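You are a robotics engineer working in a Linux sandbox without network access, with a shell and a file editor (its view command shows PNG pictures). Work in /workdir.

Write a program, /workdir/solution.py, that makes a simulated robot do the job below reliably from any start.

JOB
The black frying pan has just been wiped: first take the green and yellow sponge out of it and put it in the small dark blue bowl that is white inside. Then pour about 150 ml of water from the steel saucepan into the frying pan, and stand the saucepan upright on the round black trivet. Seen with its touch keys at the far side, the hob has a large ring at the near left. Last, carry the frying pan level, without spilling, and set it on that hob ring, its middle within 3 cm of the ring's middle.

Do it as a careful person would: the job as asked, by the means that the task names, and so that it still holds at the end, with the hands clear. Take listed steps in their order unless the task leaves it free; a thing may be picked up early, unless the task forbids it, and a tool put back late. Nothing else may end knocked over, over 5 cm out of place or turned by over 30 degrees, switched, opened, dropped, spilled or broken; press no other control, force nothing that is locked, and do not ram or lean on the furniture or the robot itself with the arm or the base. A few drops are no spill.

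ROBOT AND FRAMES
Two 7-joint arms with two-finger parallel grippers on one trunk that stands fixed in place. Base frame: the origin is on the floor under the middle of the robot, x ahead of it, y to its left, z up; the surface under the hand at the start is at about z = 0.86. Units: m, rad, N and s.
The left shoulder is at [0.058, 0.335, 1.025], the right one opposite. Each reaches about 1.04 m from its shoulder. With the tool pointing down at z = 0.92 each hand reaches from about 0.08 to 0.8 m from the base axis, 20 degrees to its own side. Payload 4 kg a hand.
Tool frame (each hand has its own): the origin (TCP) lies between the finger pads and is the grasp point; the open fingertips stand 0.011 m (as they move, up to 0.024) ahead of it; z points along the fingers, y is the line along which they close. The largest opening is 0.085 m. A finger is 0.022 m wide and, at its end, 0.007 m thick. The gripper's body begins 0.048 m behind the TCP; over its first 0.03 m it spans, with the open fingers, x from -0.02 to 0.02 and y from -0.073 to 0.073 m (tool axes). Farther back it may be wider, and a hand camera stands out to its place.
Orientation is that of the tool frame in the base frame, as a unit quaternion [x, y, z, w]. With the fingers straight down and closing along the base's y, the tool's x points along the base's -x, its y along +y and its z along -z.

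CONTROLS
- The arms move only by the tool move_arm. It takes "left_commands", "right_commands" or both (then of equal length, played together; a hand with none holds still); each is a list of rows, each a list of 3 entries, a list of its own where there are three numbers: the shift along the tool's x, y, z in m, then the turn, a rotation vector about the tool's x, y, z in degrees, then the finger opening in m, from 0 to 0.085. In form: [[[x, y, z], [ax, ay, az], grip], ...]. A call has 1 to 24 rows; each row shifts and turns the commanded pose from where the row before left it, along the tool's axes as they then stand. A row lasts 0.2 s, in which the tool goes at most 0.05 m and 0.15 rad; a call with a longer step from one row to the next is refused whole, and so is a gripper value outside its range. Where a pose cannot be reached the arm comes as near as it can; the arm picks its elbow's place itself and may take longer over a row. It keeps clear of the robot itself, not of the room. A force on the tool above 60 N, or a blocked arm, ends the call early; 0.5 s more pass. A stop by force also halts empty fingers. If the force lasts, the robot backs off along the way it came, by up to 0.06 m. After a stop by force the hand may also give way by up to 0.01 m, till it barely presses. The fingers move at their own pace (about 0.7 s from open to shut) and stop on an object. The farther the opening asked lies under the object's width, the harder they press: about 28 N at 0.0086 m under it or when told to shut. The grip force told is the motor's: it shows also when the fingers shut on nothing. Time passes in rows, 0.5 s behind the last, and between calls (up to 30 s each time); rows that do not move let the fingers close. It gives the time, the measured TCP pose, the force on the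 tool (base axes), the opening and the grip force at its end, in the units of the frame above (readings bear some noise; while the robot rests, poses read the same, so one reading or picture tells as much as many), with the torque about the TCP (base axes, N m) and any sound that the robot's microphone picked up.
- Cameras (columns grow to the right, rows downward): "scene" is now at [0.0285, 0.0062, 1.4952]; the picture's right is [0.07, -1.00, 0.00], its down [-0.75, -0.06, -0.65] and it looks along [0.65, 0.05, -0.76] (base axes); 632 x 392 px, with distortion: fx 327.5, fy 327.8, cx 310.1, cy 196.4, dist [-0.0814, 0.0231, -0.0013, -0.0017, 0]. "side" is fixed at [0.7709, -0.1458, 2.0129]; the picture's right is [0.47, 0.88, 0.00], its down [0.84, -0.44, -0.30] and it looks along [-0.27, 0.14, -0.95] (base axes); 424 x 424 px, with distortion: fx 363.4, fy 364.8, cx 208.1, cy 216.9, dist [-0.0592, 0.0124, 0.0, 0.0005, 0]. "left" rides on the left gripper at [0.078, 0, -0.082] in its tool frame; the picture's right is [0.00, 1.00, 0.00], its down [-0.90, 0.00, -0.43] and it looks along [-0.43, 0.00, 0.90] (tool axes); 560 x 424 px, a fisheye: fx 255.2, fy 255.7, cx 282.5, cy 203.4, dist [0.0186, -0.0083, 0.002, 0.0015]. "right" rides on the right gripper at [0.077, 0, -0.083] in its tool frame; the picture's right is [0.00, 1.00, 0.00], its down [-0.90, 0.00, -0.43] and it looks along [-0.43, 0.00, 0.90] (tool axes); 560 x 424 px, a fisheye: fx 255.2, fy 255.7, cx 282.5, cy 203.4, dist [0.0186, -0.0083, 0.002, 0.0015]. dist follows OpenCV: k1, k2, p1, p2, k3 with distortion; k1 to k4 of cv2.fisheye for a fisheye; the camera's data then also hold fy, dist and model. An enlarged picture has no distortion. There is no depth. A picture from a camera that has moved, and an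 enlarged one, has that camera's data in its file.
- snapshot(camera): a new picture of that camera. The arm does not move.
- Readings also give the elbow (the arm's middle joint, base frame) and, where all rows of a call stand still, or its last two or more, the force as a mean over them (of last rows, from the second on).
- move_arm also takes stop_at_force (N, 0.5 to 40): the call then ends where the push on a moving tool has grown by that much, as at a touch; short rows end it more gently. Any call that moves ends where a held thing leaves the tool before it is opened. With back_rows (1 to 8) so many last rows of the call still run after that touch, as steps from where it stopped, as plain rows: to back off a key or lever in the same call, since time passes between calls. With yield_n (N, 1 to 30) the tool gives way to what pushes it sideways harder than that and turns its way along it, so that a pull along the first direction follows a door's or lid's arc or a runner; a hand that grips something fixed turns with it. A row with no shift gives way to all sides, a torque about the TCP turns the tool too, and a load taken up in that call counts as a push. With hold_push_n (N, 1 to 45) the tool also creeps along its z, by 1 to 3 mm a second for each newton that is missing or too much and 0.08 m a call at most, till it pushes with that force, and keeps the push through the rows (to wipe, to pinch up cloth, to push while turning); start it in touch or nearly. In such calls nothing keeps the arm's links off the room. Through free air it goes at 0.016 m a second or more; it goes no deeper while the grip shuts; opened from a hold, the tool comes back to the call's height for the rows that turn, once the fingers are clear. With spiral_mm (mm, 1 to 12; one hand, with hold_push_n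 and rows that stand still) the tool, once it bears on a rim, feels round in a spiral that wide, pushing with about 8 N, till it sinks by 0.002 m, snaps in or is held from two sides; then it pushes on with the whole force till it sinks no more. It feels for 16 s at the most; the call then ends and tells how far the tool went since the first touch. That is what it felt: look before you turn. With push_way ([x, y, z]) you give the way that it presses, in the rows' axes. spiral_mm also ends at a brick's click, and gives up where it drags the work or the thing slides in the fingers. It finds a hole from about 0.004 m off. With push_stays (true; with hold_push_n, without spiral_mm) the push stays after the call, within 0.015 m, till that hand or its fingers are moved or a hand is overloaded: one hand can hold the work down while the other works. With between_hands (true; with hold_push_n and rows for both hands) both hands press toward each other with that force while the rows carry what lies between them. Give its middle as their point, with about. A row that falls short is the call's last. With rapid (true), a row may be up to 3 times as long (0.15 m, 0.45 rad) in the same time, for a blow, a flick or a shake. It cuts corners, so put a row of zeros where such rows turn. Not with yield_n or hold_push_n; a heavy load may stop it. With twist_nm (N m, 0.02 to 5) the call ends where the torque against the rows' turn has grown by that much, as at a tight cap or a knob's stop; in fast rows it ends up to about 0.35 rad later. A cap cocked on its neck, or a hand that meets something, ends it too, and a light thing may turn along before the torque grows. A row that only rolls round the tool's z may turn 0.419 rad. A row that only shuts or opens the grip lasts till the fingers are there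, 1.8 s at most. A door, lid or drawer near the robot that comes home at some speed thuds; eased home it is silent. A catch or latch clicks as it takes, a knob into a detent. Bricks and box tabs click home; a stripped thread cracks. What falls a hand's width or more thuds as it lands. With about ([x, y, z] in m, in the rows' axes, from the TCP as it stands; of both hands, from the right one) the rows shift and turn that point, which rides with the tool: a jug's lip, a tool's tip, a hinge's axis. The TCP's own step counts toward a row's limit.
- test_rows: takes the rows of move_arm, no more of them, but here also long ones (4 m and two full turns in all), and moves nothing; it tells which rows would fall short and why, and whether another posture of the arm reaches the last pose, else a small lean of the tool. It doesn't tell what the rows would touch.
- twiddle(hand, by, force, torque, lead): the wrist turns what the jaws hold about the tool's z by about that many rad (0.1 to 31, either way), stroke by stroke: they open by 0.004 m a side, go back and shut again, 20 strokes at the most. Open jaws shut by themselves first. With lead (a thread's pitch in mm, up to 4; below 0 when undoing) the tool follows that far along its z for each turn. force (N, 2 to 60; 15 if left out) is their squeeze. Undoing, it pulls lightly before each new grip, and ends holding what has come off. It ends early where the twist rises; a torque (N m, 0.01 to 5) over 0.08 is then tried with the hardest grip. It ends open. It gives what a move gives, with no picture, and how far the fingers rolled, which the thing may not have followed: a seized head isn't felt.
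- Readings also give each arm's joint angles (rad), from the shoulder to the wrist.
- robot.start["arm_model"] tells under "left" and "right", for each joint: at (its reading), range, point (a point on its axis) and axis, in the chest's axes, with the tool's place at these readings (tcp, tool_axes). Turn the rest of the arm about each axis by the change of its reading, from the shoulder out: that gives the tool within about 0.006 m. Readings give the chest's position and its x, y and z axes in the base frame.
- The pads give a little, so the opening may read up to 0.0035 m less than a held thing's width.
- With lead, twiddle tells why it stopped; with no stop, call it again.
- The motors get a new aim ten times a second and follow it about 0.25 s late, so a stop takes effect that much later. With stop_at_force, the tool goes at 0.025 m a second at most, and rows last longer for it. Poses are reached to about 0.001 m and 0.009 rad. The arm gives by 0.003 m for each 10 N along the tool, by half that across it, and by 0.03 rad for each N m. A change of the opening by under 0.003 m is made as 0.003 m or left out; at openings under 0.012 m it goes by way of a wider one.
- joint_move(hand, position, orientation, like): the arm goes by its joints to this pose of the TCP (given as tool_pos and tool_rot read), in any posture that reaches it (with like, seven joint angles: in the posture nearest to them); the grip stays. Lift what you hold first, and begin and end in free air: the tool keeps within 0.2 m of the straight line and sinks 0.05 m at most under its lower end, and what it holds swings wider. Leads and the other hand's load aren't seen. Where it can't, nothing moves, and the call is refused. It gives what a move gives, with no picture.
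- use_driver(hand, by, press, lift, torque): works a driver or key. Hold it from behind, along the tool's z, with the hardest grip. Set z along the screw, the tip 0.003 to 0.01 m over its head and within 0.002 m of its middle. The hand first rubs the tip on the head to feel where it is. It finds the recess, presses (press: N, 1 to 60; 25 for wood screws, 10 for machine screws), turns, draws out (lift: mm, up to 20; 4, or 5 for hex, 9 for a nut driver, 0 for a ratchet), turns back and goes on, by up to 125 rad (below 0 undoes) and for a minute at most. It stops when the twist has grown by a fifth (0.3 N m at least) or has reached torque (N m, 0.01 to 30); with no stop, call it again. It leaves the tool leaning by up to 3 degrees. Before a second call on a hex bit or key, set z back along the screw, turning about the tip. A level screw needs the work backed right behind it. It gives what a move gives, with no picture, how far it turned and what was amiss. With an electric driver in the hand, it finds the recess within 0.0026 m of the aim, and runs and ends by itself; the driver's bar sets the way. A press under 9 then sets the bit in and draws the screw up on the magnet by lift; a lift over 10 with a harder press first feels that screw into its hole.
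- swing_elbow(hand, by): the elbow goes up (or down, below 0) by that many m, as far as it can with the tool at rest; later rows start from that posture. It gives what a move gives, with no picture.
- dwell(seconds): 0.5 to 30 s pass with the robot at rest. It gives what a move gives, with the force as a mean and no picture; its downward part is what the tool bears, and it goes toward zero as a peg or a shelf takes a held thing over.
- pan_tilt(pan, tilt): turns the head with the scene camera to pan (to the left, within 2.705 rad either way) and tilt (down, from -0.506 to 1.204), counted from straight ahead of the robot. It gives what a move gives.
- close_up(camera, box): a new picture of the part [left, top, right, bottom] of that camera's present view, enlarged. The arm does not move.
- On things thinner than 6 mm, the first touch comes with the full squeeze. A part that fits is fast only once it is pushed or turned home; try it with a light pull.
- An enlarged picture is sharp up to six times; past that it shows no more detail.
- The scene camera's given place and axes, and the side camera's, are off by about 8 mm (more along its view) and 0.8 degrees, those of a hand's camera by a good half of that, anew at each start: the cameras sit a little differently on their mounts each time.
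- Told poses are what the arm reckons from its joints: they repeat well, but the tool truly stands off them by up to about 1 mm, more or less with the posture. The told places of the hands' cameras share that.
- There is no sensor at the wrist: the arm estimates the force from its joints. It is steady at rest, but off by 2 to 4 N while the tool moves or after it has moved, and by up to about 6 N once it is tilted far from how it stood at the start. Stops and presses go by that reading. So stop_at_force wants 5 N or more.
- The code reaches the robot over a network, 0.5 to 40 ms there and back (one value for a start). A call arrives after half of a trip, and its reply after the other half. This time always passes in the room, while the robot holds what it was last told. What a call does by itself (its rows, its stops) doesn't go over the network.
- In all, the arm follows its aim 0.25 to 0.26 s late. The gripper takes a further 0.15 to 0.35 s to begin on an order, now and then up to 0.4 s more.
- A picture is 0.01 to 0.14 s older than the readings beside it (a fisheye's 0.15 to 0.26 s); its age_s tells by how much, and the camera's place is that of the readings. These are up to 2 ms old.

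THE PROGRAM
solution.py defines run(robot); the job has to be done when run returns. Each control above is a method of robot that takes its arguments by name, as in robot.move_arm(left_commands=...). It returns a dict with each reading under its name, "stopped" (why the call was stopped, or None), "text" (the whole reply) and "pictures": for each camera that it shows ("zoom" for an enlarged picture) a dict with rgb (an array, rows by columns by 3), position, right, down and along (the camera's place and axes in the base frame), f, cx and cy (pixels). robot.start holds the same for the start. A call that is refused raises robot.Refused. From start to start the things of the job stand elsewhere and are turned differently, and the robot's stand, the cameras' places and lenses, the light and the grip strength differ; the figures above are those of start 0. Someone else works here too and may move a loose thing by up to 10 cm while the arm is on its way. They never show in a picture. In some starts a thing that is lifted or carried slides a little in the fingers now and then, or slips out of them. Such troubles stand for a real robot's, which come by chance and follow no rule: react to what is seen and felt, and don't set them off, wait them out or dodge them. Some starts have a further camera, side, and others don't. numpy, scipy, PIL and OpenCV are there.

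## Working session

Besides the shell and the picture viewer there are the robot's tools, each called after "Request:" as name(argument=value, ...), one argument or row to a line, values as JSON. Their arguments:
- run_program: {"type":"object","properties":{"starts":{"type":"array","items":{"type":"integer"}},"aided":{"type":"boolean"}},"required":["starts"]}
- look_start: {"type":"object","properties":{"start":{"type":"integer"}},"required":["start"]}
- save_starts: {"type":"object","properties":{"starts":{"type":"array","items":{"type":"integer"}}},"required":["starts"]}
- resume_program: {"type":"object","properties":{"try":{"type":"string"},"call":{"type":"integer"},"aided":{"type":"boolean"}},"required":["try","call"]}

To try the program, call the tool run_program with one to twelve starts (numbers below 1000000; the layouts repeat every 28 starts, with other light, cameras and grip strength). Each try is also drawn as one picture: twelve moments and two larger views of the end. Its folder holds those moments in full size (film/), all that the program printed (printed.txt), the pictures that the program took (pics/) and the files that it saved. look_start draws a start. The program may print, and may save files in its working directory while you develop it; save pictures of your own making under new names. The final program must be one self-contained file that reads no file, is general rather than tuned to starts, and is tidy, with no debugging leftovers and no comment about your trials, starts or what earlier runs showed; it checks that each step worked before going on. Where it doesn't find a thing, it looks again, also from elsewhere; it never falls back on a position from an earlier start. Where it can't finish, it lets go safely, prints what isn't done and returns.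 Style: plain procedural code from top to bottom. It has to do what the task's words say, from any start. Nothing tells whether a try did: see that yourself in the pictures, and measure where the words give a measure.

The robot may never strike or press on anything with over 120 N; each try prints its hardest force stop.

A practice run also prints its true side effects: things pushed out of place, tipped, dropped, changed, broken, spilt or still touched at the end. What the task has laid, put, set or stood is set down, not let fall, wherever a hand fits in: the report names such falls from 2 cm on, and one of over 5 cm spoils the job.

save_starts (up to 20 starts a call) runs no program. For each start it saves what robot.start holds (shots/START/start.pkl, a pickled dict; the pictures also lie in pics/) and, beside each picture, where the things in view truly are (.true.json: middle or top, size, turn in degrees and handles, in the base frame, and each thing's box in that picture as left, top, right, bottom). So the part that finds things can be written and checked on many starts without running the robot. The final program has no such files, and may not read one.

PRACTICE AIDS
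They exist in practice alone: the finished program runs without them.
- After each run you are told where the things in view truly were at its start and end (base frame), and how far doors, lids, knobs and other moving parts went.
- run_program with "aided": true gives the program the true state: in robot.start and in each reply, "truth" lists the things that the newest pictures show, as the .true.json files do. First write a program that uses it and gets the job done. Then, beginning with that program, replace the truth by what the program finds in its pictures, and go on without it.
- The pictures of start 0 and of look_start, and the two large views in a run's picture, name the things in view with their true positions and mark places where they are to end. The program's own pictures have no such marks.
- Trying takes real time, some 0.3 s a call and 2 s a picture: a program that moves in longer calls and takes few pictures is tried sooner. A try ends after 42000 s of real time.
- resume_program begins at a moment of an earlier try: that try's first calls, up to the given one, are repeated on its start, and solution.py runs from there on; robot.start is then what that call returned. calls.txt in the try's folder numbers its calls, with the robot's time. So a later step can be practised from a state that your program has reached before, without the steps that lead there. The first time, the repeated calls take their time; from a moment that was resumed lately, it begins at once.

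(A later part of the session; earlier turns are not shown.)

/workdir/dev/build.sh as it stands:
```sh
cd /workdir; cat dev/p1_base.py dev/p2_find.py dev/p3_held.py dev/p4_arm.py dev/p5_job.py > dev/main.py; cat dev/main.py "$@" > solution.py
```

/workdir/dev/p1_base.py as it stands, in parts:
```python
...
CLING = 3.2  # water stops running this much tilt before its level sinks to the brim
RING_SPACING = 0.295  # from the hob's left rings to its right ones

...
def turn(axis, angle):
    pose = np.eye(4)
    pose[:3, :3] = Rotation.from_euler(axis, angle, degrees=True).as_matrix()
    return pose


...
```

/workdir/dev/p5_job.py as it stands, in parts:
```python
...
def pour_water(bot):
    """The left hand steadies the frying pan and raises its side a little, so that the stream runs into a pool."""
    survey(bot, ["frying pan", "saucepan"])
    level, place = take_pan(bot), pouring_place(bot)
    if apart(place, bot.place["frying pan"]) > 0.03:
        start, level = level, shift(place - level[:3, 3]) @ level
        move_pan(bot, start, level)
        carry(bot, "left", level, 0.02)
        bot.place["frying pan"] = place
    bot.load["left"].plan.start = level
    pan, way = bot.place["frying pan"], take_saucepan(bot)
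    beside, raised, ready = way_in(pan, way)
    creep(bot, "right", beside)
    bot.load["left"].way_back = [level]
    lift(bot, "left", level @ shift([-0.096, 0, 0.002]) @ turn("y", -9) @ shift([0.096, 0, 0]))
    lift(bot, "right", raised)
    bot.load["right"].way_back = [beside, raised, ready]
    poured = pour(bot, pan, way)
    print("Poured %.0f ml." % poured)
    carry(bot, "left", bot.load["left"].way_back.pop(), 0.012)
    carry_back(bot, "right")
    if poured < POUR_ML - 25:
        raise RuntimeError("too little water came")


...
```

Request:
run_program(
  starts=[134,107,56,128,130,109,101,32],
  aided=true,
)

```text
start 134: the program ran to its end; ended at 57 s after 23 calls; force stops 0; side effects: none; picture: runs/026_start134/film.png
truly, at the start (base frame, m): sponge middle [0.596, 0.024, 0.886]; navy flowered bowl middle [0.978, -0.033, 0.89], turned 41.0 degrees; saucepan middle [0.752, -0.381, 0.909], turned 28.0 degrees; frying pan middle [0.621, 0.095, 0.903], turned 70.0 degrees; trivet top [0.311, -0.245, 0.878], turned 96.0 degrees; hob back right ring top [0.398, 0.32, 0.866], turned 90.0 degrees; trivet middle [0.311, -0.245, 0.869], turned 96.0 degrees; meat pie middle [0.448, -0.522, 0.881], turned 90.0 degrees
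truly, at the end (base frame, m): sponge middle [0.985, -0.036, 0.914]; navy flowered bowl middle [0.978, -0.033, 0.89], turned 41.0 degrees; saucepan middle [0.752, -0.381, 0.909], turned 28.0 degrees; frying pan middle [0.621, 0.095, 0.903], turned 70.0 degrees; trivet top [0.311, -0.245, 0.878], turned 96.0 degrees; hob back right ring top [0.398, 0.32, 0.866], turned 90.0 degrees; meat pie middle [0.447, -0.742, 0.881], turned 90.0 degrees; pastry brush middle [0.28, -0.667, 0.869], turned 90.0 degrees; meat pie middle [0.448, -0.522, 0.881], turned 90.0 degrees; flour bag middle [0.527, -0.971, 0.946], turned 134.0 degrees
truly, parts that move: hob one zone key slides from 0 (shut) to 2 (open) mm: -0 at the start, -0 to -0 on the way, -0 at the end; hob four zone key slides from 0 (shut) to 2 (open) mm: -0 at the start, -0 to -0 on the way, -0 at the end; hob power key slides from 0 (shut) to 2 (open) mm: -0 at the start, -0 to -0 on the way, -0 at the end; hob minus key slides from 0 (shut) to 2 (open) mm: -0 at the start, -0 to -0 on the way, -0 at the end; hob three zone key slides from 0 (shut) to 2 (open) mm: -0 at the start, -0 to -0 on the way, -0 at the end; hob two zone key slides from 0 (shut) to 2 (open) mm: -0 at the start, -0 to -0 on the way, -0 at the end
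The job is done.

start 107: the program ran to its end; ended at 58 s after 23 calls; force stops 0; side effects: none; picture: runs/026_start107/film.png
truly, at the start (base frame, m): sponge middle [0.596, 0.074, 0.886]; navy flowered bowl middle [0.832, -0.252, 0.89], turned -138.0 degrees; saucepan middle [0.59, -0.303, 0.909], turned -90.0 degrees; frying pan middle [0.621, 0.145, 0.903], turned 70.0 degrees; trivet top [0.354, -0.252, 0.878], turned 30.0 degrees; hob back right ring top [0.398, 0.37, 0.866], turned 90.0 degrees; trivet middle [0.354, -0.252, 0.869], turned 30.0 degrees; hob plus key middle [0.764, 0.172, 0.866], slid to -0.0 (shut 0.0, open 0.002); hob minus key middle [0.764, 0.132, 0.866], slid to -0.0 (shut 0.0, open 0.002); hob power key middle [0.764, 0.092, 0.866], slid to -0.0 (shut 0.0, open 0.002); hob one zone key middle [0.764, 0.232, 0.866], slid to -0.0 (shut 0.0, open 0.002); hob two zone key middle [0.764, 0.272, 0.866], slid to -0.0 (shut 0.0, open 0.002); meat pie middle [0.448, -0.472, 0.881], turned 90.0 degrees
truly, at the end (base frame, m): sponge middle [0.843, -0.262, 0.916]; navy flowered bowl middle [0.832, -0.252, 0.89], turned -138.0 degrees; saucepan middle [0.59, -0.303, 0.909], turned -90.0 degrees; frying pan middle [0.621, 0.145, 0.903], turned 70.0 degrees; trivet top [0.354, -0.252, 0.878], turned 30.0 degrees; hob back right ring top [0.398, 0.37, 0.866], turned 90.0 degrees; meat pie middle [0.447, -0.692, 0.881], turned 90.0 degrees; pastry brush middle [0.28, -0.617, 0.869], turned 90.0 degrees; flour bag middle [0.527, -0.921, 0.946], turned 134.0 degrees; meat pie middle [0.448, -0.472, 0.881], turned 90.0 degrees; dough ball middle [0.488, -1.033, 0.884]
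truly, parts that move: hob plus key slides from 0 (shut) to 2 (open) mm: -0 at the start, -0 to -0 on the way, -0 at the end; hob minus key slides from 0 (shut) to 2 (open) mm: -0 at the start, -0 to -0 on the way, -0 at the end; hob power key slides from 0 (shut) to 2 (open) mm: -0 at the start, -0 to -0 on the way, -0 at the end; hob one zone key slides from 0 (shut) to 2 (open) mm: -0 at the start, -0 to -0 on the way, -0 at the end; hob two zone key slides from 0 (shut) to 2 (open) mm: -0 at the start, -0 to -0 on the way, -0 at the end; hob three zone key slides from 0 (shut) to 2 (open) mm: -0 at the start, -0 to -0 on the way, -0 at the end; hob four zone key slides from 0 (shut) to 2 (open) mm: -0 at the start, -0 to -0 on the way, -0 at the end
The job is done.

start 56: the program ran to its end; ended at 58 s after 23 calls; force stops 0; side effects: none; picture: runs/026_start56/film.png
truly, at the start (base frame, m): sponge middle [0.596, 0.075, 0.886]; navy flowered bowl middle [0.939, 0.106, 0.89], turned 13.0 degrees; saucepan middle [0.59, -0.303, 0.909], turned -90.0 degrees; frying pan middle [0.621, 0.145, 0.903], turned 70.0 degrees; trivet top [0.331, -0.236, 0.878], turned -46.0 degrees; hob back right ring top [0.398, 0.37, 0.866], turned 90.0 degrees; trivet middle [0.331, -0.236, 0.869], turned -46.0 degrees; hob one zone key middle [0.764, 0.232, 0.866], slid to -0.0 (shut 0.0, open 0.002); hob plus key middle [0.764, 0.172, 0.866], slid to -0.0 (shut 0.0, open 0.002); hob two zone key middle [0.764, 0.272, 0.866], slid to -0.0 (shut 0.0, open 0.002); hob minus key middle [0.764, 0.132, 0.866], slid to -0.0 (shut 0.0, open 0.002); hob three zone key middle [0.764, 0.312, 0.866], slid to -0.0 (shut 0.0, open 0.002); hob power key middle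 [0.764, 0.092, 0.866], slid to -0.0 (shut 0.0, open 0.002)
truly, at the end (base frame, m): sponge middle [0.952, 0.104, 0.915]; navy flowered bowl middle [0.939, 0.106, 0.89], turned 13.0 degrees; saucepan middle [0.59, -0.303, 0.909], turned -90.0 degrees; frying pan middle [0.621, 0.145, 0.903], turned 70.0 degrees; trivet top [0.331, -0.236, 0.878], turned -46.0 degrees; hob back right ring top [0.398, 0.37, 0.866], turned 90.0 degrees; meat pie middle [0.447, -0.692, 0.881], turned 90.0 degrees; pastry brush middle [0.28, -0.617, 0.869], turned 90.0 degrees; flour bag middle [0.527, -0.921, 0.946], turned 134.0 degrees; meat pie middle [0.448, -0.472, 0.881], turned 90.0 degrees; dough ball middle [0.488, -1.033, 0.884]
truly, parts that move: hob one zone key slides from 0 (shut) to 2 (open) mm: -0 at the start, -0 to -0 on the way, -0 at the end; hob plus key slides from 0 (shut) to 2 (open) mm: -0 at the start, -0 to -0 on the way, -0 at the end; hob two zone key slides from 0 (shut) to 2 (open) mm: -0 at the start, -0 to -0 on the way, -0 at the end; hob minus key slides from 0 (shut) to 2 (open) mm: -0 at the start, -0 to -0 on the way, -0 at the end; hob three zone key slides from 0 (shut) to 2 (open) mm: -0 at the start, -0 to -0 on the way, -0 at the end; hob power key slides from 0 (shut) to 2 (open) mm: -0 at the start, -0 to -0 on the way, -0 at the end; hob four zone key slides from 0 (shut) to 2 (open) mm: -0 at the start, -0 to -0 on the way, -0 at the end
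The job is done.

start 128: the program ran to its end; ended at 58 s after 23 calls; force stops 0; side effects: none; picture: runs/026_start128/film.png
truly, at the start (base frame, m): sponge middle [0.596, 0.024, 0.886]; navy flowered bowl middle [0.901, -0.066, 0.89], turned -31.0 degrees; saucepan middle [0.649, -0.267, 0.909], turned 1.0 degrees; frying pan middle [0.621, 0.095, 0.903], turned 70.0 degrees; trivet top [0.327, -0.282, 0.878], turned 91.0 degrees; hob back right ring top [0.398, 0.32, 0.866], turned 90.0 degrees; trivet middle [0.327, -0.282, 0.869], turned 91.0 degrees; meat pie middle [0.448, -0.522, 0.881], turned 90.0 degrees
truly, at the end (base frame, m): sponge middle [0.914, -0.072, 0.915]; navy flowered bowl middle [0.901, -0.066, 0.89], turned -31.0 degrees; saucepan middle [0.649, -0.267, 0.909], turned 1.0 degrees; frying pan middle [0.621, 0.095, 0.903], turned 70.0 degrees; trivet top [0.327, -0.282, 0.878], turned 91.0 degrees; hob back right ring top [0.398, 0.32, 0.866], turned 90.0 degrees; meat pie middle [0.447, -0.742, 0.881], turned 90.0 degrees; pastry brush middle [0.28, -0.667, 0.869], turned 90.0 degrees; meat pie middle [0.448, -0.522, 0.881], turned 90.0 degrees; flour bag middle [0.527, -0.971, 0.946], turned 134.0 degrees
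truly, parts that move: hob power key slides from 0 (shut) to 2 (open) mm: -0 at the start, -0 to -0 on the way, -0 at the end; hob minus key slides from 0 (shut) to 2 (open) mm: -0 at the start, -0 to -0 on the way, -0 at the end; hob plus key slides from 0 (shut) to 2 (open) mm: -0 at the start, -0 to -0 on the way, -0 at the end; hob one zone key slides from 0 (shut) to 2 (open) mm: -0 at the start, -0 to -0 on the way, -0 at the end; hob two zone key slides from 0 (shut) to 2 (open) mm: -0 at the start, -0 to -0 on the way, -0 at the end; hob three zone key slides from 0 (shut) to 2 (open) mm: -0 at the start, -0 to -0 on the way, -0 at the end; hob four zone key slides from 0 (shut) to 2 (open) mm: -0 at the start, -0 to -0 on the way, -0 at the end
The job is done.

start 130: the program ran to its end; ended at 58 s after 23 calls; force stops 0; side effects: none; picture: runs/026_start130/film.png
truly, at the start (base frame, m): sponge middle [0.546, 0.074, 0.886]; navy flowered bowl middle [0.933, -0.044, 0.89], turned 180.0 degrees; saucepan middle [0.735, -0.36, 0.909], turned 6.0 degrees; frying pan middle [0.571, 0.145, 0.903], turned 70.0 degrees; trivet top [0.295, -0.217, 0.878], turned 143.0 degrees; hob back right ring top [0.348, 0.37, 0.866], turned 90.0 degrees; trivet middle [0.295, -0.217, 0.869], turned 143.0 degrees
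truly, at the end (base frame, m): sponge middle [0.944, -0.048, 0.914]; navy flowered bowl middle [0.933, -0.044, 0.89], turned 180.0 degrees; saucepan middle [0.735, -0.36, 0.909], turned 6.0 degrees; frying pan middle [0.571, 0.145, 0.903], turned 70.0 degrees; trivet top [0.295, -0.217, 0.878], turned 143.0 degrees; hob back right ring top [0.348, 0.37, 0.866], turned 90.0 degrees; meat pie middle [0.397, -0.692, 0.881], turned 90.0 degrees; flour bag middle [0.477, -0.921, 0.946], turned 134.0 degrees; pastry brush middle [0.23, -0.617, 0.869], turned 90.0 degrees; meat pie middle [0.398, -0.472, 0.881], turned 90.0 degrees; glass bowl middle [0.65, -0.8, 0.887], turned 90.0 degrees; dough ball middle [0.438, -1.033, 0.884]
truly, parts that move: hob power key slides from 0 (shut) to 2 (open) mm: -0 at the start, -0 to -0 on the way, -0 at the end; hob minus key slides from 0 (shut) to 2 (open) mm: -0 at the start, -0 to -0 on the way, -0 at the end; hob plus key slides from 0 (shut) to 2 (open) mm: -0 at the start, -0 to -0 on the way, -0 at the end; hob two zone key slides from 0 (shut) to 2 (open) mm: -0 at the start, -0 to -0 on the way, -0 at the end; hob three zone key slides from 0 (shut) to 2 (open) mm: -0 at the start, -0 to -0 on the way, -0 at the end; hob four zone key slides from 0 (shut) to 2 (open) mm: -0 at the start, -0 to -0 on the way, -0 at the end; hob one zone key slides from 0 (shut) to 2 (open) mm: -0 at the start, -0 to -0 on the way, -0 at the end
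The job is done.

start 109: the program ran to its end; ended at 60 s after 23 calls; force stops 0; side effects: none; picture: runs/026_start109/film.png
truly, at the start (base frame, m): sponge middle [0.596, 0.074, 0.886]; navy flowered bowl middle [0.89, 0.097, 0.89], turned -159.0 degrees; saucepan middle [0.59, -0.303, 0.909], turned -90.0 degrees; frying pan middle [0.621, 0.145, 0.903], turned 70.0 degrees; trivet top [0.362, -0.247, 0.878], turned -129.0 degrees; hob back right ring top [0.398, 0.37, 0.866], turned 90.0 degrees; trivet middle [0.362, -0.247, 0.869], turned -129.0 degrees; meat pie middle [0.448, -0.472, 0.881], turned 90.0 degrees
truly, at the end (base frame, m): sponge middle [0.904, 0.094, 0.915]; navy flowered bowl middle [0.89, 0.097, 0.89], turned -159.0 degrees; saucepan middle [0.59, -0.303, 0.909], turned -90.0 degrees; frying pan middle [0.621, 0.145, 0.903], turned 70.0 degrees; trivet top [0.362, -0.247, 0.878], turned -129.0 degrees; hob back right ring top [0.398, 0.37, 0.866], turned 90.0 degrees; meat pie middle [0.447, -0.692, 0.881], turned 90.0 degrees; pastry brush middle [0.28, -0.617, 0.869], turned 90.0 degrees; flour bag middle [0.527, -0.921, 0.946], turned 134.0 degrees; meat pie middle [0.448, -0.472, 0.881], turned 90.0 degrees; dough ball middle [0.488, -1.033, 0.884]
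truly, parts that move: hob power key slides from 0 (shut) to 2 (open) mm: -0 at the start, -0 to -0 on the way, -0 at the end; hob minus key slides from 0 (shut) to 2 (open) mm: -0 at the start, -0 to -0 on the way, -0 at the end; hob plus key slides from 0 (shut) to 2 (open) mm: -0 at the start, -0 to -0 on the way, -0 at the end; hob one zone key slides from 0 (shut) to 2 (open) mm: -0 at the start, -0 to -0 on the way, -0 at the end; hob two zone key slides from 0 (shut) to 2 (open) mm: -0 at the start, -0 to -0 on the way, -0 at the end; hob three zone key slides from 0 (shut) to 2 (open) mm: -0 at the start, -0 to -0 on the way, -0 at the end; hob four zone key slides from 0 (shut) to 2 (open) mm: -0 at the start, -0 to -0 on the way, -0 at the end
The job is done.

start 101: the program ran to its end; ended at 59 s after 23 calls; force stops 0; side effects: none; picture: runs/026_start101/film.png
truly, at the start (base frame, m): sponge middle [0.596, 0.024, 0.886]; navy flowered bowl middle [0.944, -0.29, 0.89], turned -146.0 degrees; saucepan middle [0.59, -0.353, 0.909], turned -90.0 degrees; frying pan middle [0.621, 0.095, 0.903], turned 70.0 degrees; trivet top [0.314, -0.254, 0.878], turned 9.0 degrees; hob back right ring top [0.398, 0.32, 0.866], turned 90.0 degrees; trivet middle [0.314, -0.254, 0.869], turned 9.0 degrees
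truly, at the end (base frame, m): sponge middle [0.957, -0.29, 0.915]; navy flowered bowl middle [0.944, -0.29, 0.89], turned -146.0 degrees; saucepan middle [0.59, -0.353, 0.909], turned -90.0 degrees; frying pan middle [0.621, 0.095, 0.903], turned 70.0 degrees; trivet top [0.314, -0.254, 0.878], turned 9.0 degrees; hob back right ring top [0.398, 0.32, 0.866], turned 90.0 degrees; meat pie middle [0.447, -0.742, 0.881], turned 90.0 degrees; pastry brush middle [0.28, -0.667, 0.869], turned 90.0 degrees; meat pie middle [0.448, -0.522, 0.881], turned 90.0 degrees; flour bag middle [0.527, -0.971, 0.946], turned 134.0 degrees
truly, parts that move: hob power key slides from 0 (shut) to 2 (open) mm: -0 at the start, -0 to -0 on the way, -0 at the end; hob minus key slides from 0 (shut) to 2 (open) mm: -0 at the start, -0 to -0 on the way, -0 at the end; hob plus key slides from 0 (shut) to 2 (open) mm: -0 at the start, -0 to -0 on the way, -0 at the end; hob one zone key slides from 0 (shut) to 2 (open) mm: -0 at the start, -0 to -0 on the way, -0 at the end; hob two zone key slides from 0 (shut) to 2 (open) mm: -0 at the start, -0 to -0 on the way, -0 at the end
The job is done.

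start 32: the program ran to its end; ended at 61 s after 24 calls; force stops 0; side effects: none; picture: runs/026_start32/film.png
truly, at the start (base frame, m): sponge middle [0.546, -0.025, 0.886]; navy flowered bowl middle [0.797, -0.381, 0.89], turned -135.0 degrees; saucepan middle [0.54, -0.403, 0.909], turned -90.0 degrees; frying pan middle [0.571, 0.045, 0.903], turned 70.0 degrees; trivet top [0.254, -0.3, 0.878], turned 177.0 degrees; hob back right ring top [0.348, 0.27, 0.866], turned 90.0 degrees; trivet middle [0.254, -0.3, 0.869], turned 177.0 degrees; meat pie middle [0.398, -0.572, 0.881], turned 90.0 degrees
truly, at the end (base frame, m): sponge middle [0.811, -0.381, 0.915]; navy flowered bowl middle [0.797, -0.381, 0.89], turned -135.0 degrees; saucepan middle [0.54, -0.403, 0.909], turned -90.0 degrees; frying pan middle [0.571, 0.045, 0.903], turned 70.0 degrees; trivet top [0.254, -0.3, 0.878], turned 177.0 degrees; hob back right ring top [0.348, 0.27, 0.866], turned 90.0 degrees; meat pie middle [0.397, -0.792, 0.881], turned 90.0 degrees; pastry brush middle [0.23, -0.717, 0.869], turned 90.0 degrees; meat pie middle [0.398, -0.572, 0.881], turned 90.0 degrees; flour bag middle [0.477, -1.021, 0.946], turned 134.0 degrees
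truly, parts that move: hob minus key slides from 0 (shut) to 2 (open) mm: -0 at the start, -0 to -0 on the way, -0 at the end; hob one zone key slides from 0 (shut) to 2 (open) mm: -0 at the start, -0 to -0 on the way, -0 at the end; hob two zone key slides from 0 (shut) to 2 (open) mm: -0 at the start, -0 to -0 on the way, -0 at the end; hob three zone key slides from 0 (shut) to 2 (open) mm: -0 at the start, -0 to -0 on the way, -0 at the end; hob four zone key slides from 0 (shut) to 2 (open) mm: -0 at the start, -0 to -0 on the way, -0 at the end; hob power key slides from 0 (shut) to 2 (open) mm: -0 at the start, -0 to -0 on the way, -0 at the end; hob plus key slides from 0 (shut) to 2 (open) mm: -0 at the start, -0 to -0 on the way, -0 at the end
The job is done.
```

```bash
cd /workdir; python3 - <<'E'
p='dev/p5_job.py'; s=open(p).read()
s=s.replace('turn("y", -9)','turn("y", -PAN_TILT)')
open(p,'w').write(s)
p='dev/p1_base.py'; s=open(p).read()
s=s.replace('RING_SPACING =','PAN_TILT = 9  # of the frying pan while it is filled\nRING_SPACING =')
open(p,'w').write(s)
E
sh dev/build.sh dev/hook.py
```

```text
(no output)
```

Request:
run_program(
  starts=[140,141,142,143,144,145,146,147,148,149,150,151],
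)

```text
start 140: the program ran to its end; ended at 299 s after 140 calls; force stops 0; side effects: none; picture: runs/027_start140/film.png
truly, at the start (base frame, m): sponge middle [0.596, 0.074, 0.886]; navy flowered bowl middle [0.939, 0.106, 0.89], turned 13.0 degrees; saucepan middle [0.59, -0.303, 0.909], turned -90.0 degrees; frying pan middle [0.621, 0.145, 0.903], turned 70.0 degrees; trivet top [0.331, -0.236, 0.878], turned -46.0 degrees; hob back right ring top [0.398, 0.37, 0.866], turned 90.0 degrees; trivet middle [0.331, -0.236, 0.869], turned -46.0 degrees; meat pie middle [0.448, -0.472, 0.881], turned 90.0 degrees
truly, at the end (base frame, m): sponge middle [0.953, 0.104, 0.916]; navy flowered bowl middle [0.939, 0.106, 0.89], turned 13.0 degrees; saucepan middle [0.406, -0.281, 0.927], turned -26.0 degrees; frying pan middle [0.424, 0.451, 0.903], turned 78.0 degrees; trivet top [0.331, -0.236, 0.878], turned -46.0 degrees; hob back right ring top [0.398, 0.37, 0.866], turned 90.0 degrees; meat pie middle [0.447, -0.692, 0.881], turned 90.0 degrees; pastry brush middle [0.28, -0.617, 0.869], turned 90.0 degrees; flour bag middle [0.527, -0.921, 0.946], turned 134.0 degrees; meat pie middle [0.448, -0.472, 0.881], turned 90.0 degrees; dough ball middle [0.488, -1.033, 0.884]
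truly, parts that move: hob power key slides from 0 (shut) to 2 (open) mm: -0 at the start, -0 to -0 on the way, -0 at the end; hob minus key slides from 0 (shut) to 2 (open) mm: -0 at the start, -0 to -0 on the way, -0 at the end; hob plus key slides from 0 (shut) to 2 (open) mm: -0 at the start, -0 to -0 on the way, -0 at the end; hob one zone key slides from 0 (shut) to 2 (open) mm: -0 at the start, -0 to -0 on the way, -0 at the end; hob two zone key slides from 0 (shut) to 2 (open) mm: -0 at the start, -0 to -0 on the way, -0 at the end; hob three zone key slides from 0 (shut) to 2 (open) mm: -0 at the start, -0 to -0 on the way, -0 at the end; hob four zone key slides from 0 (shut) to 2 (open) mm: -0 at the start, -0 to -0 on the way, -0 at the end
Poured 142 ml.
The job is done.

start 141: the program ran to its end; ended at 303 s after 143 calls; force stops 0; side effects: none; picture: runs/027_start141/film.png
truly, at the start (base frame, m): sponge middle [0.596, 0.074, 0.886]; navy flowered bowl middle [0.952, -0.038, 0.89], turned -144.0 degrees; saucepan middle [0.77, -0.329, 0.909], turned 18.0 degrees; frying pan middle [0.621, 0.145, 0.903], turned 70.0 degrees; trivet top [0.326, -0.199, 0.878], turned 13.0 degrees; hob back right ring top [0.398, 0.37, 0.866], turned 90.0 degrees; trivet middle [0.326, -0.199, 0.869], turned 13.0 degrees
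truly, at the end (base frame, m): sponge middle [0.963, -0.043, 0.914]; navy flowered bowl middle [0.952, -0.038, 0.89], turned -144.0 degrees; saucepan middle [0.411, -0.235, 0.927], turned -24.0 degrees; frying pan middle [0.424, 0.439, 0.903], turned 69.0 degrees; trivet top [0.326, -0.199, 0.878], turned 13.0 degrees; hob back right ring top [0.398, 0.37, 0.866], turned 90.0 degrees; meat pie middle [0.447, -0.692, 0.881], turned 90.0 degrees; pastry brush middle [0.28, -0.617, 0.869], turned 90.0 degrees; flour bag middle [0.527, -0.921, 0.946], turned 134.0 degrees; meat pie middle [0.448, -0.472, 0.881], turned 90.0 degrees; dough ball middle [0.488, -1.033, 0.884]
truly, parts that move: hob power key slides from 0 (shut) to 2 (open) mm: -0 at the start, -0 to -0 on the way, -0 at the end; hob minus key slides from 0 (shut) to 2 (open) mm: -0 at the start, -0 to -0 on the way, -0 at the end; hob plus key slides from 0 (shut) to 2 (open) mm: -0 at the start, -0 to -0 on the way, -0 at the end; hob three zone key slides from 0 (shut) to 2 (open) mm: -0 at the start, -0 to -0 on the way, -0 at the end; hob four zone key slides from 0 (shut) to 2 (open) mm: -0 at the start, -0 to -0 on the way, -0 at the end; hob one zone key slides from 0 (shut) to 2 (open) mm: -0 at the start, -0 to -0 on the way, -0 at the end; hob two zone key slides from 0 (shut) to 2 (open) mm: -0 at the start, -0 to -0 on the way, -0 at the end
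Poured 147 ml.
The job is done.

start 142: the program ran to its end; ended at 301 s after 139 calls; force stops 0; side effects: none; picture: runs/027_start142/film.png
truly, at the start (base frame, m): sponge middle [0.596, 0.025, 0.886]; navy flowered bowl middle [0.891, -0.307, 0.89], turned 50.0 degrees; saucepan middle [0.59, -0.353, 0.909], turned -90.0 degrees; frying pan middle [0.621, 0.095, 0.903], turned 70.0 degrees; trivet top [0.358, -0.259, 0.878], turned -98.0 degrees; hob back right ring top [0.398, 0.32, 0.866], turned 90.0 degrees; trivet middle [0.358, -0.259, 0.869], turned -98.0 degrees; meat pie middle [0.448, -0.522, 0.881], turned 90.0 degrees; hob one zone key middle [0.764, 0.182, 0.866], slid to -0.0 (shut 0.0, open 0.002); hob plus key middle [0.764, 0.122, 0.866], slid to -0.0 (shut 0.0, open 0.002); hob two zone key middle [0.764, 0.222, 0.866], slid to -0.0 (shut 0.0, open 0.002); hob minus key middle [0.764, 0.082, 0.866], slid to -0.0 (shut 0.0, open 0.002)
truly, at the end (base frame, m): sponge middle [0.905, -0.307, 0.916]; navy flowered bowl middle [0.891, -0.307, 0.89], turned 50.0 degrees; saucepan middle [0.427, -0.3, 0.927], turned -26.0 degrees; frying pan middle [0.424, 0.394, 0.903], turned 72.0 degrees; trivet top [0.358, -0.259, 0.878], turned -98.0 degrees; hob back right ring top [0.398, 0.32, 0.866], turned 90.0 degrees; meat pie middle [0.447, -0.742, 0.881], turned 90.0 degrees; pastry brush middle [0.28, -0.667, 0.869], turned 90.0 degrees; meat pie middle [0.448, -0.522, 0.881], turned 90.0 degrees; flour bag middle [0.527, -0.971, 0.946], turned 134.0 degrees
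truly, parts that move: hob one zone key slides from 0 (shut) to 2 (open) mm: -0 at the start, -0 to -0 on the way, -0 at the end; hob plus key slides from 0 (shut) to 2 (open) mm: -0 at the start, -0 to -0 on the way, -0 at the end; hob two zone key slides from 0 (shut) to 2 (open) mm: -0 at the start, -0 to -0 on the way, -0 at the end; hob minus key slides from 0 (shut) to 2 (open) mm: -0 at the start, -0 to -0 on the way, -0 at the end; hob power key slides from 0 (shut) to 2 (open) mm: -0 at the start, -0 to -0 on the way, -0 at the end; hob three zone key slides from 0 (shut) to 2 (open) mm: -0 at the start, -0 to -0 on the way, -0 at the end; hob four zone key slides from 0 (shut) to 2 (open) mm: -0 at the start, -0 to -0 on the way, -0 at the end
Poured 146 ml.
The job is done.

start 143: the program ran to its end; ended at 305 s after 138 calls; force stops 0; side effects: none; picture: runs/027_start143/film.png
truly, at the start (base frame, m): sponge middle [0.546, -0.026, 0.886]; navy flowered bowl middle [0.918, -0.06, 0.89], turned -78.0 degrees; saucepan middle [0.646, -0.369, 0.909], turned -173.0 degrees; frying pan middle [0.571, 0.045, 0.903], turned 70.0 degrees; trivet top [0.266, -0.255, 0.878], turned -86.0 degrees; hob back right ring top [0.348, 0.27, 0.866], turned 90.0 degrees; trivet middle [0.266, -0.255, 0.869], turned -86.0 degrees
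truly, at the end (base frame, m): sponge middle [0.925, -0.055, 0.914]; navy flowered bowl middle [0.918, -0.06, 0.89], turned -78.0 degrees; saucepan middle [0.334, -0.294, 0.927], turned -26.0 degrees; frying pan middle [0.37, 0.343, 0.903], turned 74.0 degrees; trivet top [0.266, -0.255, 0.878], turned -86.0 degrees; hob back right ring top [0.348, 0.27, 0.866], turned 90.0 degrees; meat pie middle [0.397, -0.792, 0.881], turned 90.0 degrees; pastry brush middle [0.23, -0.717, 0.869], turned 90.0 degrees; meat pie middle [0.398, -0.572, 0.881], turned 90.0 degrees; flour bag middle [0.477, -1.021, 0.946], turned 134.0 degrees
truly, parts that move: hob power key slides from 0 (shut) to 2 (open) mm: -0 at the start, -0 to -0 on the way, -0 at the end; hob minus key slides from 0 (shut) to 2 (open) mm: -0 at the start, -0 to -0 on the way, -0 at the end; hob plus key slides from 0 (shut) to 2 (open) mm: -0 at the start, -0 to -0 on the way, -0 at the end; hob one zone key slides from 0 (shut) to 2 (open) mm: -0 at the start, -0 to -0 on the way, -0 at the end; hob two zone key slides from 0 (shut) to 2 (open) mm: -0 at the start, -0 to -0 on the way, -0 at the end; hob three zone key slides from 0 (shut) to 2 (open) mm: -0 at the start, -0 to -0 on the way, -0 at the end; hob four zone key slides from 0 (shut) to 2 (open) mm: -0 at the start, -0 to -0 on the way, -0 at the end
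Poured 151 ml.
The job is done.

start 144: the program ran to its end; ended at 348 s after 164 calls; force stops 0; side effects: none; picture: runs/027_start144/film.png
truly, at the start (base frame, m): sponge middle [0.546, -0.026, 0.886]; navy flowered bowl middle [0.797, -0.381, 0.89], turned -135.0 degrees; saucepan middle [0.54, -0.403, 0.909], turned -90.0 degrees; frying pan middle [0.571, 0.045, 0.903], turned 70.0 degrees; trivet top [0.254, -0.3, 0.878], turned 177.0 degrees; hob back right ring top [0.348, 0.27, 0.866], turned 90.0 degrees; trivet middle [0.254, -0.3, 0.869], turned 177.0 degrees; hob one zone key middle [0.714, 0.132, 0.866], slid to -0.0 (shut 0.0, open 0.002); hob plus key middle [0.714, 0.072, 0.866], slid to -0.0 (shut 0.0, open 0.002); hob two zone key middle [0.714, 0.172, 0.866], slid to -0.0 (shut 0.0, open 0.002); hob minus key middle [0.714, 0.032, 0.866], slid to -0.0 (shut 0.0, open 0.002); hob three zone key middle [0.714, 0.212, 0.866], slid to -0.0 (shut 0.0, open 0.002); hob power key middle [0.714, -0.008, 0.866], slid to -0.0 (shut 0.0, open 0.002)
truly, at the end (base frame, m): sponge middle [0.809, -0.381, 0.915]; navy flowered bowl middle [0.797, -0.381, 0.89], turned -135.0 degrees; saucepan middle [0.34, -0.332, 0.927], turned -24.0 degrees; frying pan middle [0.375, 0.347, 0.903], turned 74.0 degrees; trivet top [0.254, -0.3, 0.878], turned 177.0 degrees; hob back right ring top [0.348, 0.27, 0.866], turned 90.0 degrees; meat pie middle [0.397, -0.792, 0.881], turned 90.0 degrees; pastry brush middle [0.23, -0.717, 0.869], turned 90.0 degrees; meat pie middle [0.398, -0.572, 0.881], turned 90.0 degrees; flour bag middle [0.477, -1.021, 0.946], turned 134.0 degrees; glass bowl middle [0.65, -0.9, 0.887], turned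 90.0 degrees
truly, parts that move: hob one zone key slides from 0 (shut) to 2 (open) mm: -0 at the start, -0 to -0 on the way, -0 at the end; hob plus key slides from 0 (shut) to 2 (open) mm: -0 at the start, -0 to -0 on the way, -0 at the end; hob two zone key slides from 0 (shut) to 2 (open) mm: -0 at the start, -0 to -0 on the way, -0 at the end; hob minus key slides from 0 (shut) to 2 (open) mm: -0 at the start, -0 to -0 on the way, -0 at the end; hob three zone key slides from 0 (shut) to 2 (open) mm: -0 at the start, -0 to -0 on the way, -0 at the end; hob power key slides from 0 (shut) to 2 (open) mm: -0 at the start, -0 to -0 on the way, -0 at the end; hob four zone key slides from 0 (shut) to 2 (open) mm: -0 at the start, -0 to -0 on the way, -0 at the end
While pouring the water: the saucepan has slid too far in the fingers.
Poured 151 ml.
The job is done.

start 145: the program ran to its end; ended at 365 s after 166 calls; force stops 0; side effects: none; picture: runs/027_start145/film.png
truly, at the start (base frame, m): sponge middle [0.546, -0.025, 0.886]; navy flowered bowl middle [0.811, -0.447, 0.89], turned -56.0 degrees; saucepan middle [0.54, -0.403, 0.909], turned -90.0 degrees; frying pan middle [0.571, 0.045, 0.903], turned 70.0 degrees; trivet top [0.308, -0.346, 0.878], turned -46.0 degrees; hob back right ring top [0.348, 0.27, 0.866], turned 90.0 degrees; trivet middle [0.308, -0.346, 0.869], turned -46.0 degrees; hob plus key middle [0.714, 0.072, 0.866], slid to -0.0 (shut 0.0, open 0.002); hob minus key middle [0.714, 0.032, 0.866], slid to -0.0 (shut 0.0, open 0.002); hob one zone key middle [0.714, 0.132, 0.866], slid to -0.0 (shut 0.0, open 0.002); hob power key middle [0.714, -0.008, 0.866], slid to -0.0 (shut 0.0, open 0.002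); hob two zone key middle [0.714, 0.172, 0.866], slid to -0.0 (shut 0.0, open 0.002); hob three zone key middle [0.714, 0.212, 0.866], slid to -0.0 (shut 0.0, open 0.002); meat pie middle [0.398, -0.572, 0.881], turned 90.0 degrees; hob four zone key middle [0.714, 0.252, 0.866], slid to -0.0 (shut 0.0, open 0.002)
truly, at the end (base frame, m): sponge middle [0.821, -0.449, 0.914]; navy flowered bowl middle [0.811, -0.447, 0.89], turned -56.0 degrees; saucepan middle [0.381, -0.389, 0.927], turned -27.0 degrees; frying pan middle [0.371, 0.348, 0.903], turned 82.0 degrees; trivet top [0.308, -0.346, 0.878], turned -46.0 degrees; hob back right ring top [0.348, 0.27, 0.866], turned 90.0 degrees; meat pie middle [0.397, -0.792, 0.881], turned 90.0 degrees; pastry brush middle [0.23, -0.717, 0.869], turned 90.0 degrees; meat pie middle [0.398, -0.572, 0.881], turned 90.0 degrees; flour bag middle [0.477, -1.021, 0.946], turned 134.0 degrees; glass bowl middle [0.65, -0.9, 0.887], turned 90.0 degrees
truly, parts that move: hob plus key slides from 0 (shut) to 2 (open) mm: -0 at the start, -0 to -0 on the way, -0 at the end; hob minus key slides from 0 (shut) to 2 (open) mm: -0 at the start, -0 to -0 on the way, -0 at the end; hob one zone key slides from 0 (shut) to 2 (open) mm: -0 at the start, -0 to -0 on the way, -0 at the end; hob power key slides from 0 (shut) to 2 (open) mm: -0 at the start, -0 to -0 on the way, -0 at the end; hob two zone key slides from 0 (shut) to 2 (open) mm: -0 at the start, -0 to -0 on the way, -0 at the end; hob three zone key slides from 0 (shut) to 2 (open) mm: -0 at the start, -0 to -0 on the way, -0 at the end; hob four zone key slides from 0 (shut) to 2 (open) mm: -0 at the start, -0 to -0 on the way, -0 at the end
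Poured 144 ml.
While standing the saucepan on the trivet: the saucepan has slid too far in the fingers.
The job is done.

start 146: the program ran to its end; ended at 301 s after 140 calls; force stops 0; side effects: none; picture: runs/027_start146/film.png
truly, at the start (base frame, m): sponge middle [0.596, 0.074, 0.886]; navy flowered bowl middle [0.982, -0.171, 0.89], turned 135.0 degrees; saucepan middle [0.59, -0.303, 0.909], turned -90.0 degrees; frying pan middle [0.621, 0.145, 0.903], turned 70.0 degrees; trivet top [0.374, -0.263, 0.878], turned 78.0 degrees; hob back right ring top [0.398, 0.37, 0.866], turned 90.0 degrees; trivet middle [0.374, -0.263, 0.869], turned 78.0 degrees
truly, at the end (base frame, m): sponge middle [0.994, -0.169, 0.915]; navy flowered bowl middle [0.982, -0.171, 0.89], turned 135.0 degrees; saucepan middle [0.45, -0.303, 0.927], turned -26.0 degrees; frying pan middle [0.422, 0.438, 0.903], turned 71.0 degrees; trivet top [0.374, -0.263, 0.878], turned 78.0 degrees; hob back right ring top [0.398, 0.37, 0.866], turned 90.0 degrees; meat pie middle [0.447, -0.692, 0.881], turned 90.0 degrees; pastry brush middle [0.28, -0.617, 0.869], turned 90.0 degrees; flour bag middle [0.527, -0.921, 0.946], turned 134.0 degrees; meat pie middle [0.448, -0.472, 0.881], turned 90.0 degrees; dough ball middle [0.488, -1.033, 0.884]
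truly, parts that move: hob power key slides from 0 (shut) to 2 (open) mm: -0 at the start, -0 to -0 on the way, -0 at the end; hob minus key slides from 0 (shut) to 2 (open) mm: -0 at the start, -0 to -0 on the way, -0 at the end; hob plus key slides from 0 (shut) to 2 (open) mm: -0 at the start, -0 to -0 on the way, -0 at the end; hob one zone key slides from 0 (shut) to 2 (open) mm: -0 at the start, -0 to -0 on the way, -0 at the end; hob two zone key slides from 0 (shut) to 2 (open) mm: -0 at the start, -0 to -0 on the way, -0 at the end; hob three zone key slides from 0 (shut) to 2 (open) mm: -0 at the start, -0 to -0 on the way, -0 at the end; hob four zone key slides from 0 (shut) to 2 (open) mm: -0 at the start, -0 to -0 on the way, -0 at the end
Poured 154 ml.
The job is done.

start 147: the program ran to its end; ended at 298 s after 137 calls; force stops 0; side effects: sponge was let fall 5 cm into its place; picture: runs/027_start147/film.png
truly, at the start (base frame, m): sponge middle [0.646, 0.024, 0.886]; navy flowered bowl middle [0.963, -0.33, 0.89], turned 71.0 degrees; saucepan middle [0.64, -0.353, 0.909], turned -90.0 degrees; frying pan middle [0.671, 0.095, 0.903], turned 70.0 degrees; trivet top [0.423, -0.274, 0.878], turned 8.0 degrees; hob back right ring top [0.448, 0.32, 0.866], turned 90.0 degrees; trivet middle [0.423, -0.274, 0.869], turned 8.0 degrees
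truly, at the end (base frame, m): sponge middle [0.973, -0.332, 0.914]; navy flowered bowl middle [0.963, -0.33, 0.89], turned 71.0 degrees; saucepan middle [0.499, -0.316, 0.927], turned -26.0 degrees; frying pan middle [0.474, 0.397, 0.903], turned 71.0 degrees; trivet top [0.423, -0.274, 0.878], turned 8.0 degrees; hob back right ring top [0.448, 0.32, 0.866], turned 90.0 degrees; pastry brush middle [0.33, -0.667, 0.869], turned 90.0 degrees; meat pie middle [0.497, -0.742, 0.881], turned 90.0 degrees; meat pie middle [0.498, -0.522, 0.881], turned 90.0 degrees; flour bag middle [0.577, -0.971, 0.946], turned 134.0 degrees
truly, parts that move: hob power key slides from 0 (shut) to 2 (open) mm: -0 at the start, -0 to -0 on the way, -0 at the end; hob minus key slides from 0 (shut) to 2 (open) mm: -0 at the start, -0 to -0 on the way, -0 at the end; hob plus key slides from 0 (shut) to 2 (open) mm: -0 at the start, -0 to -0 on the way, -0 at the end; hob one zone key slides from 0 (shut) to 2 (open) mm: -0 at the start, -0 to -0 on the way, -0 at the end; hob two zone key slides from 0 (shut) to 2 (open) mm: -0 at the start, -0 to -0 on the way, -0 at the end; hob three zone key slides from 0 (shut) to 2 (open) mm: -0 at the start, -0 to -0 on the way, -0 at the end; hob four zone key slides from 0 (shut) to 2 (open) mm: -0 at the start, -0 to -0 on the way, -0 at the end
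Poured 147 ml.
The job is done.

start 148: the program ran to its end; ended at 292 s after 132 calls; force stops 0; side effects: none; picture: runs/027_start148/film.png
truly, at the start (base frame, m): sponge middle [0.546, -0.025, 0.886]; navy flowered bowl middle [0.931, -0.039, 0.89], turned -8.0 degrees; saucepan middle [0.54, -0.403, 0.909], turned -90.0 degrees; frying pan middle [0.571, 0.045, 0.903], turned 70.0 degrees; trivet top [0.265, -0.284, 0.878], turned -174.0 degrees; hob back right ring top [0.348, 0.27, 0.866], turned 90.0 degrees; trivet middle [0.265, -0.284, 0.869], turned -174.0 degrees; meat pie middle [0.398, -0.572, 0.881], turned 90.0 degrees
truly, at the end (base frame, m): sponge middle [0.94, -0.038, 0.913]; navy flowered bowl middle [0.931, -0.039, 0.89], turned -8.0 degrees; saucepan middle [0.354, -0.316, 0.927], turned -24.0 degrees; frying pan middle [0.373, 0.341, 0.903], turned 71.0 degrees; trivet top [0.265, -0.284, 0.878], turned -174.0 degrees; hob back right ring top [0.348, 0.27, 0.866], turned 90.0 degrees; meat pie middle [0.397, -0.792, 0.881], turned 90.0 degrees; pastry brush middle [0.23, -0.717, 0.869], turned 90.0 degrees; meat pie middle [0.398, -0.572, 0.881], turned 90.0 degrees; flour bag middle [0.477, -1.021, 0.946], turned 134.0 degrees; glass bowl middle [0.65, -0.9, 0.887], turned 90.0 degrees
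truly, parts that move: hob minus key slides from 0 (shut) to 2 (open) mm: -0 at the start, -0 to -0 on the way, -0 at the end; hob plus key slides from 0 (shut) to 2 (open) mm: -0 at the start, -0 to -0 on the way, -0 at the end; hob one zone key slides from 0 (shut) to 2 (open) mm: -0 at the start, -0 to -0 on the way, -0 at the end; hob two zone key slides from 0 (shut) to 2 (open) mm: -0 at the start, -0 to -0 on the way, -0 at the end; hob three zone key slides from 0 (shut) to 2 (open) mm: -0 at the start, -0 to -0 on the way, -0 at the end; hob four zone key slides from 0 (shut) to 2 (open) mm: -0 at the start, -0 to -0 on the way, -0 at the end; hob power key slides from 0 (shut) to 2 (open) mm: -0 at the start, -0 to -0 on the way, -0 at the end
Poured 154 ml.
The job is done.

start 149: the program ran to its end; ended at 302 s after 140 calls; force stops 0; side effects: none; picture: runs/027_start149/film.png
truly, at the start (base frame, m): sponge middle [0.596, 0.025, 0.886]; navy flowered bowl middle [0.915, -0.185, 0.89], turned -113.0 degrees; saucepan middle [0.59, -0.353, 0.909], turned -90.0 degrees; frying pan middle [0.621, 0.095, 0.903], turned 70.0 degrees; trivet top [0.317, -0.241, 0.878], turned 167.0 degrees; hob back right ring top [0.398, 0.32, 0.866], turned 90.0 degrees; trivet middle [0.317, -0.241, 0.869], turned 167.0 degrees; meat pie middle [0.448, -0.522, 0.881], turned 90.0 degrees
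truly, at the end (base frame, m): sponge middle [0.928, -0.182, 0.915]; navy flowered bowl middle [0.915, -0.185, 0.89], turned -113.0 degrees; saucepan middle [0.392, -0.283, 0.927], turned -26.0 degrees; frying pan middle [0.42, 0.397, 0.903], turned 78.0 degrees; trivet top [0.317, -0.241, 0.878], turned 167.0 degrees; hob back right ring top [0.398, 0.32, 0.866], turned 90.0 degrees; meat pie middle [0.447, -0.742, 0.881], turned 90.0 degrees; pastry brush middle [0.28, -0.667, 0.869], turned 90.0 degrees; meat pie middle [0.448, -0.522, 0.881], turned 90.0 degrees; flour bag middle [0.527, -0.971, 0.946], turned 134.0 degrees
truly, parts that move: hob minus key slides from 0 (shut) to 2 (open) mm: -0 at the start, -0 to -0 on the way, -0 at the end; hob plus key slides from 0 (shut) to 2 (open) mm: -0 at the start, -0 to -0 on the way, -0 at the end; hob one zone key slides from 0 (shut) to 2 (open) mm: -0 at the start, -0 to -0 on the way, -0 at the end; hob two zone key slides from 0 (shut) to 2 (open) mm: -0 at the start, -0 to -0 on the way, -0 at the end; hob three zone key slides from 0 (shut) to 2 (open) mm: -0 at the start, -0 to -0 on the way, -0 at the end; hob four zone key slides from 0 (shut) to 2 (open) mm: -0 at the start, -0 to -0 on the way, -0 at the end; hob power key slides from 0 (shut) to 2 (open) mm: -0 at the start, -0 to -0 on the way, -0 at the end
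Poured 151 ml.
The job is done.

start 150: the program ran to its end; ended at 308 s after 142 calls; force stops 0; side effects: none; picture: runs/027_start150/film.png
truly, at the start (base frame, m): sponge middle [0.646, 0.025, 0.886]; navy flowered bowl middle [0.959, -0.259, 0.89], turned 19.0 degrees; saucepan middle [0.727, -0.349, 0.909], turned 83.0 degrees; frying pan middle [0.671, 0.095, 0.903], turned 70.0 degrees; trivet top [0.392, -0.259, 0.878], turned 77.0 degrees; hob back right ring top [0.448, 0.32, 0.866], turned 90.0 degrees; trivet middle [0.392, -0.259, 0.869], turned 77.0 degrees; meat pie middle [0.498, -0.522, 0.881], turned 90.0 degrees; hob plus key middle [0.814, 0.122, 0.866], slid to -0.0 (shut 0.0, open 0.002); hob minus key middle [0.814, 0.082, 0.866], slid to -0.0 (shut 0.0, open 0.002)
truly, at the end (base frame, m): sponge middle [0.973, -0.258, 0.915]; navy flowered bowl middle [0.959, -0.259, 0.89], turned 19.0 degrees; saucepan middle [0.463, -0.284, 0.927], turned -24.0 degrees; frying pan middle [0.473, 0.392, 0.903], turned 74.0 degrees; trivet top [0.392, -0.259, 0.878], turned 77.0 degrees; hob back right ring top [0.448, 0.32, 0.866], turned 90.0 degrees; pastry brush middle [0.33, -0.667, 0.869], turned 90.0 degrees; meat pie middle [0.497, -0.742, 0.881], turned 90.0 degrees; meat pie middle [0.498, -0.522, 0.881], turned 90.0 degrees; flour bag middle [0.577, -0.971, 0.946], turned 134.0 degrees
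truly, parts that move: hob plus key slides from 0 (shut) to 2 (open) mm: -0 at the start, -0 to -0 on the way, -0 at the end; hob minus key slides from 0 (shut) to 2 (open) mm: -0 at the start, -0 to -0 on the way, -0 at the end; hob one zone key slides from 0 (shut) to 2 (open) mm: -0 at the start, -0 to -0 on the way, -0 at the end; hob two zone key slides from 0 (shut) to 2 (open) mm: -0 at the start, -0 to -0 on the way, -0 at the end; hob power key slides from 0 (shut) to 2 (open) mm: -0 at the start, -0 to -0 on the way, -0 at the end; hob three zone key slides from 0 (shut) to 2 (open) mm: -0 at the start, -0 to -0 on the way, -0 at the end; hob four zone key slides from 0 (shut) to 2 (open) mm: -0 at the start, -0 to -0 on the way, -0 at the end
Poured 148 ml.
The job is done.

start 151: the program ran to its end; ended at 302 s after 141 calls; force stops 0; side effects: none; picture: runs/027_start151/film.png
truly, at the start (base frame, m): sponge middle [0.596, 0.025, 0.886]; navy flowered bowl middle [0.923, -0.379, 0.89], turned -20.0 degrees; saucepan middle [0.59, -0.353, 0.909], turned -90.0 degrees; frying pan middle [0.621, 0.095, 0.903], turned 70.0 degrees; trivet top [0.363, -0.302, 0.878], turned 175.0 degrees; hob back right ring top [0.398, 0.32, 0.866], turned 90.0 degrees; trivet middle [0.363, -0.302, 0.869], turned 175.0 degrees; meat pie middle [0.448, -0.522, 0.881], turned 90.0 degrees
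truly, at the end (base frame, m): sponge middle [0.937, -0.38, 0.915]; navy flowered bowl middle [0.923, -0.379, 0.89], turned -20.0 degrees; saucepan middle [0.439, -0.341, 0.927], turned -26.0 degrees; frying pan middle [0.422, 0.386, 0.903], turned 69.0 degrees; trivet top [0.363, -0.302, 0.878], turned 175.0 degrees; hob back right ring top [0.398, 0.32, 0.866], turned 90.0 degrees; meat pie middle [0.447, -0.742, 0.881], turned 90.0 degrees; pastry brush middle [0.28, -0.667, 0.869], turned 90.0 degrees; meat pie middle [0.448, -0.522, 0.881], turned 90.0 degrees; flour bag middle [0.527, -0.971, 0.946], turned 134.0 degrees
truly, parts that move: hob three zone key slides from 0 (shut) to 2 (open) mm: -0 at the start, -0 to -0 on the way, -0 at the end; hob four zone key slides from 0 (shut) to 2 (open) mm: -0 at the start, -0 to -0 on the way, -0 at the end; hob power key slides from 0 (shut) to 2 (open) mm: -0 at the start, -0 to -0 on the way, -0 at the end; hob minus key slides from 0 (shut) to 2 (open) mm: -0 at the start, -0 to -0 on the way, -0 at the end; hob plus key slides from 0 (shut) to 2 (open) mm: -0 at the start, -0 to -0 on the way, -0 at the end; hob one zone key slides from 0 (shut) to 2 (open) mm: -0 at the start, -0 to -0 on the way, -0 at the end; hob two zone key slides from 0 (shut) to 2 (open) mm: -0 at the start, -0 to -0 on the way, -0 at the end
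Poured 161 ml.
The job is done.
```

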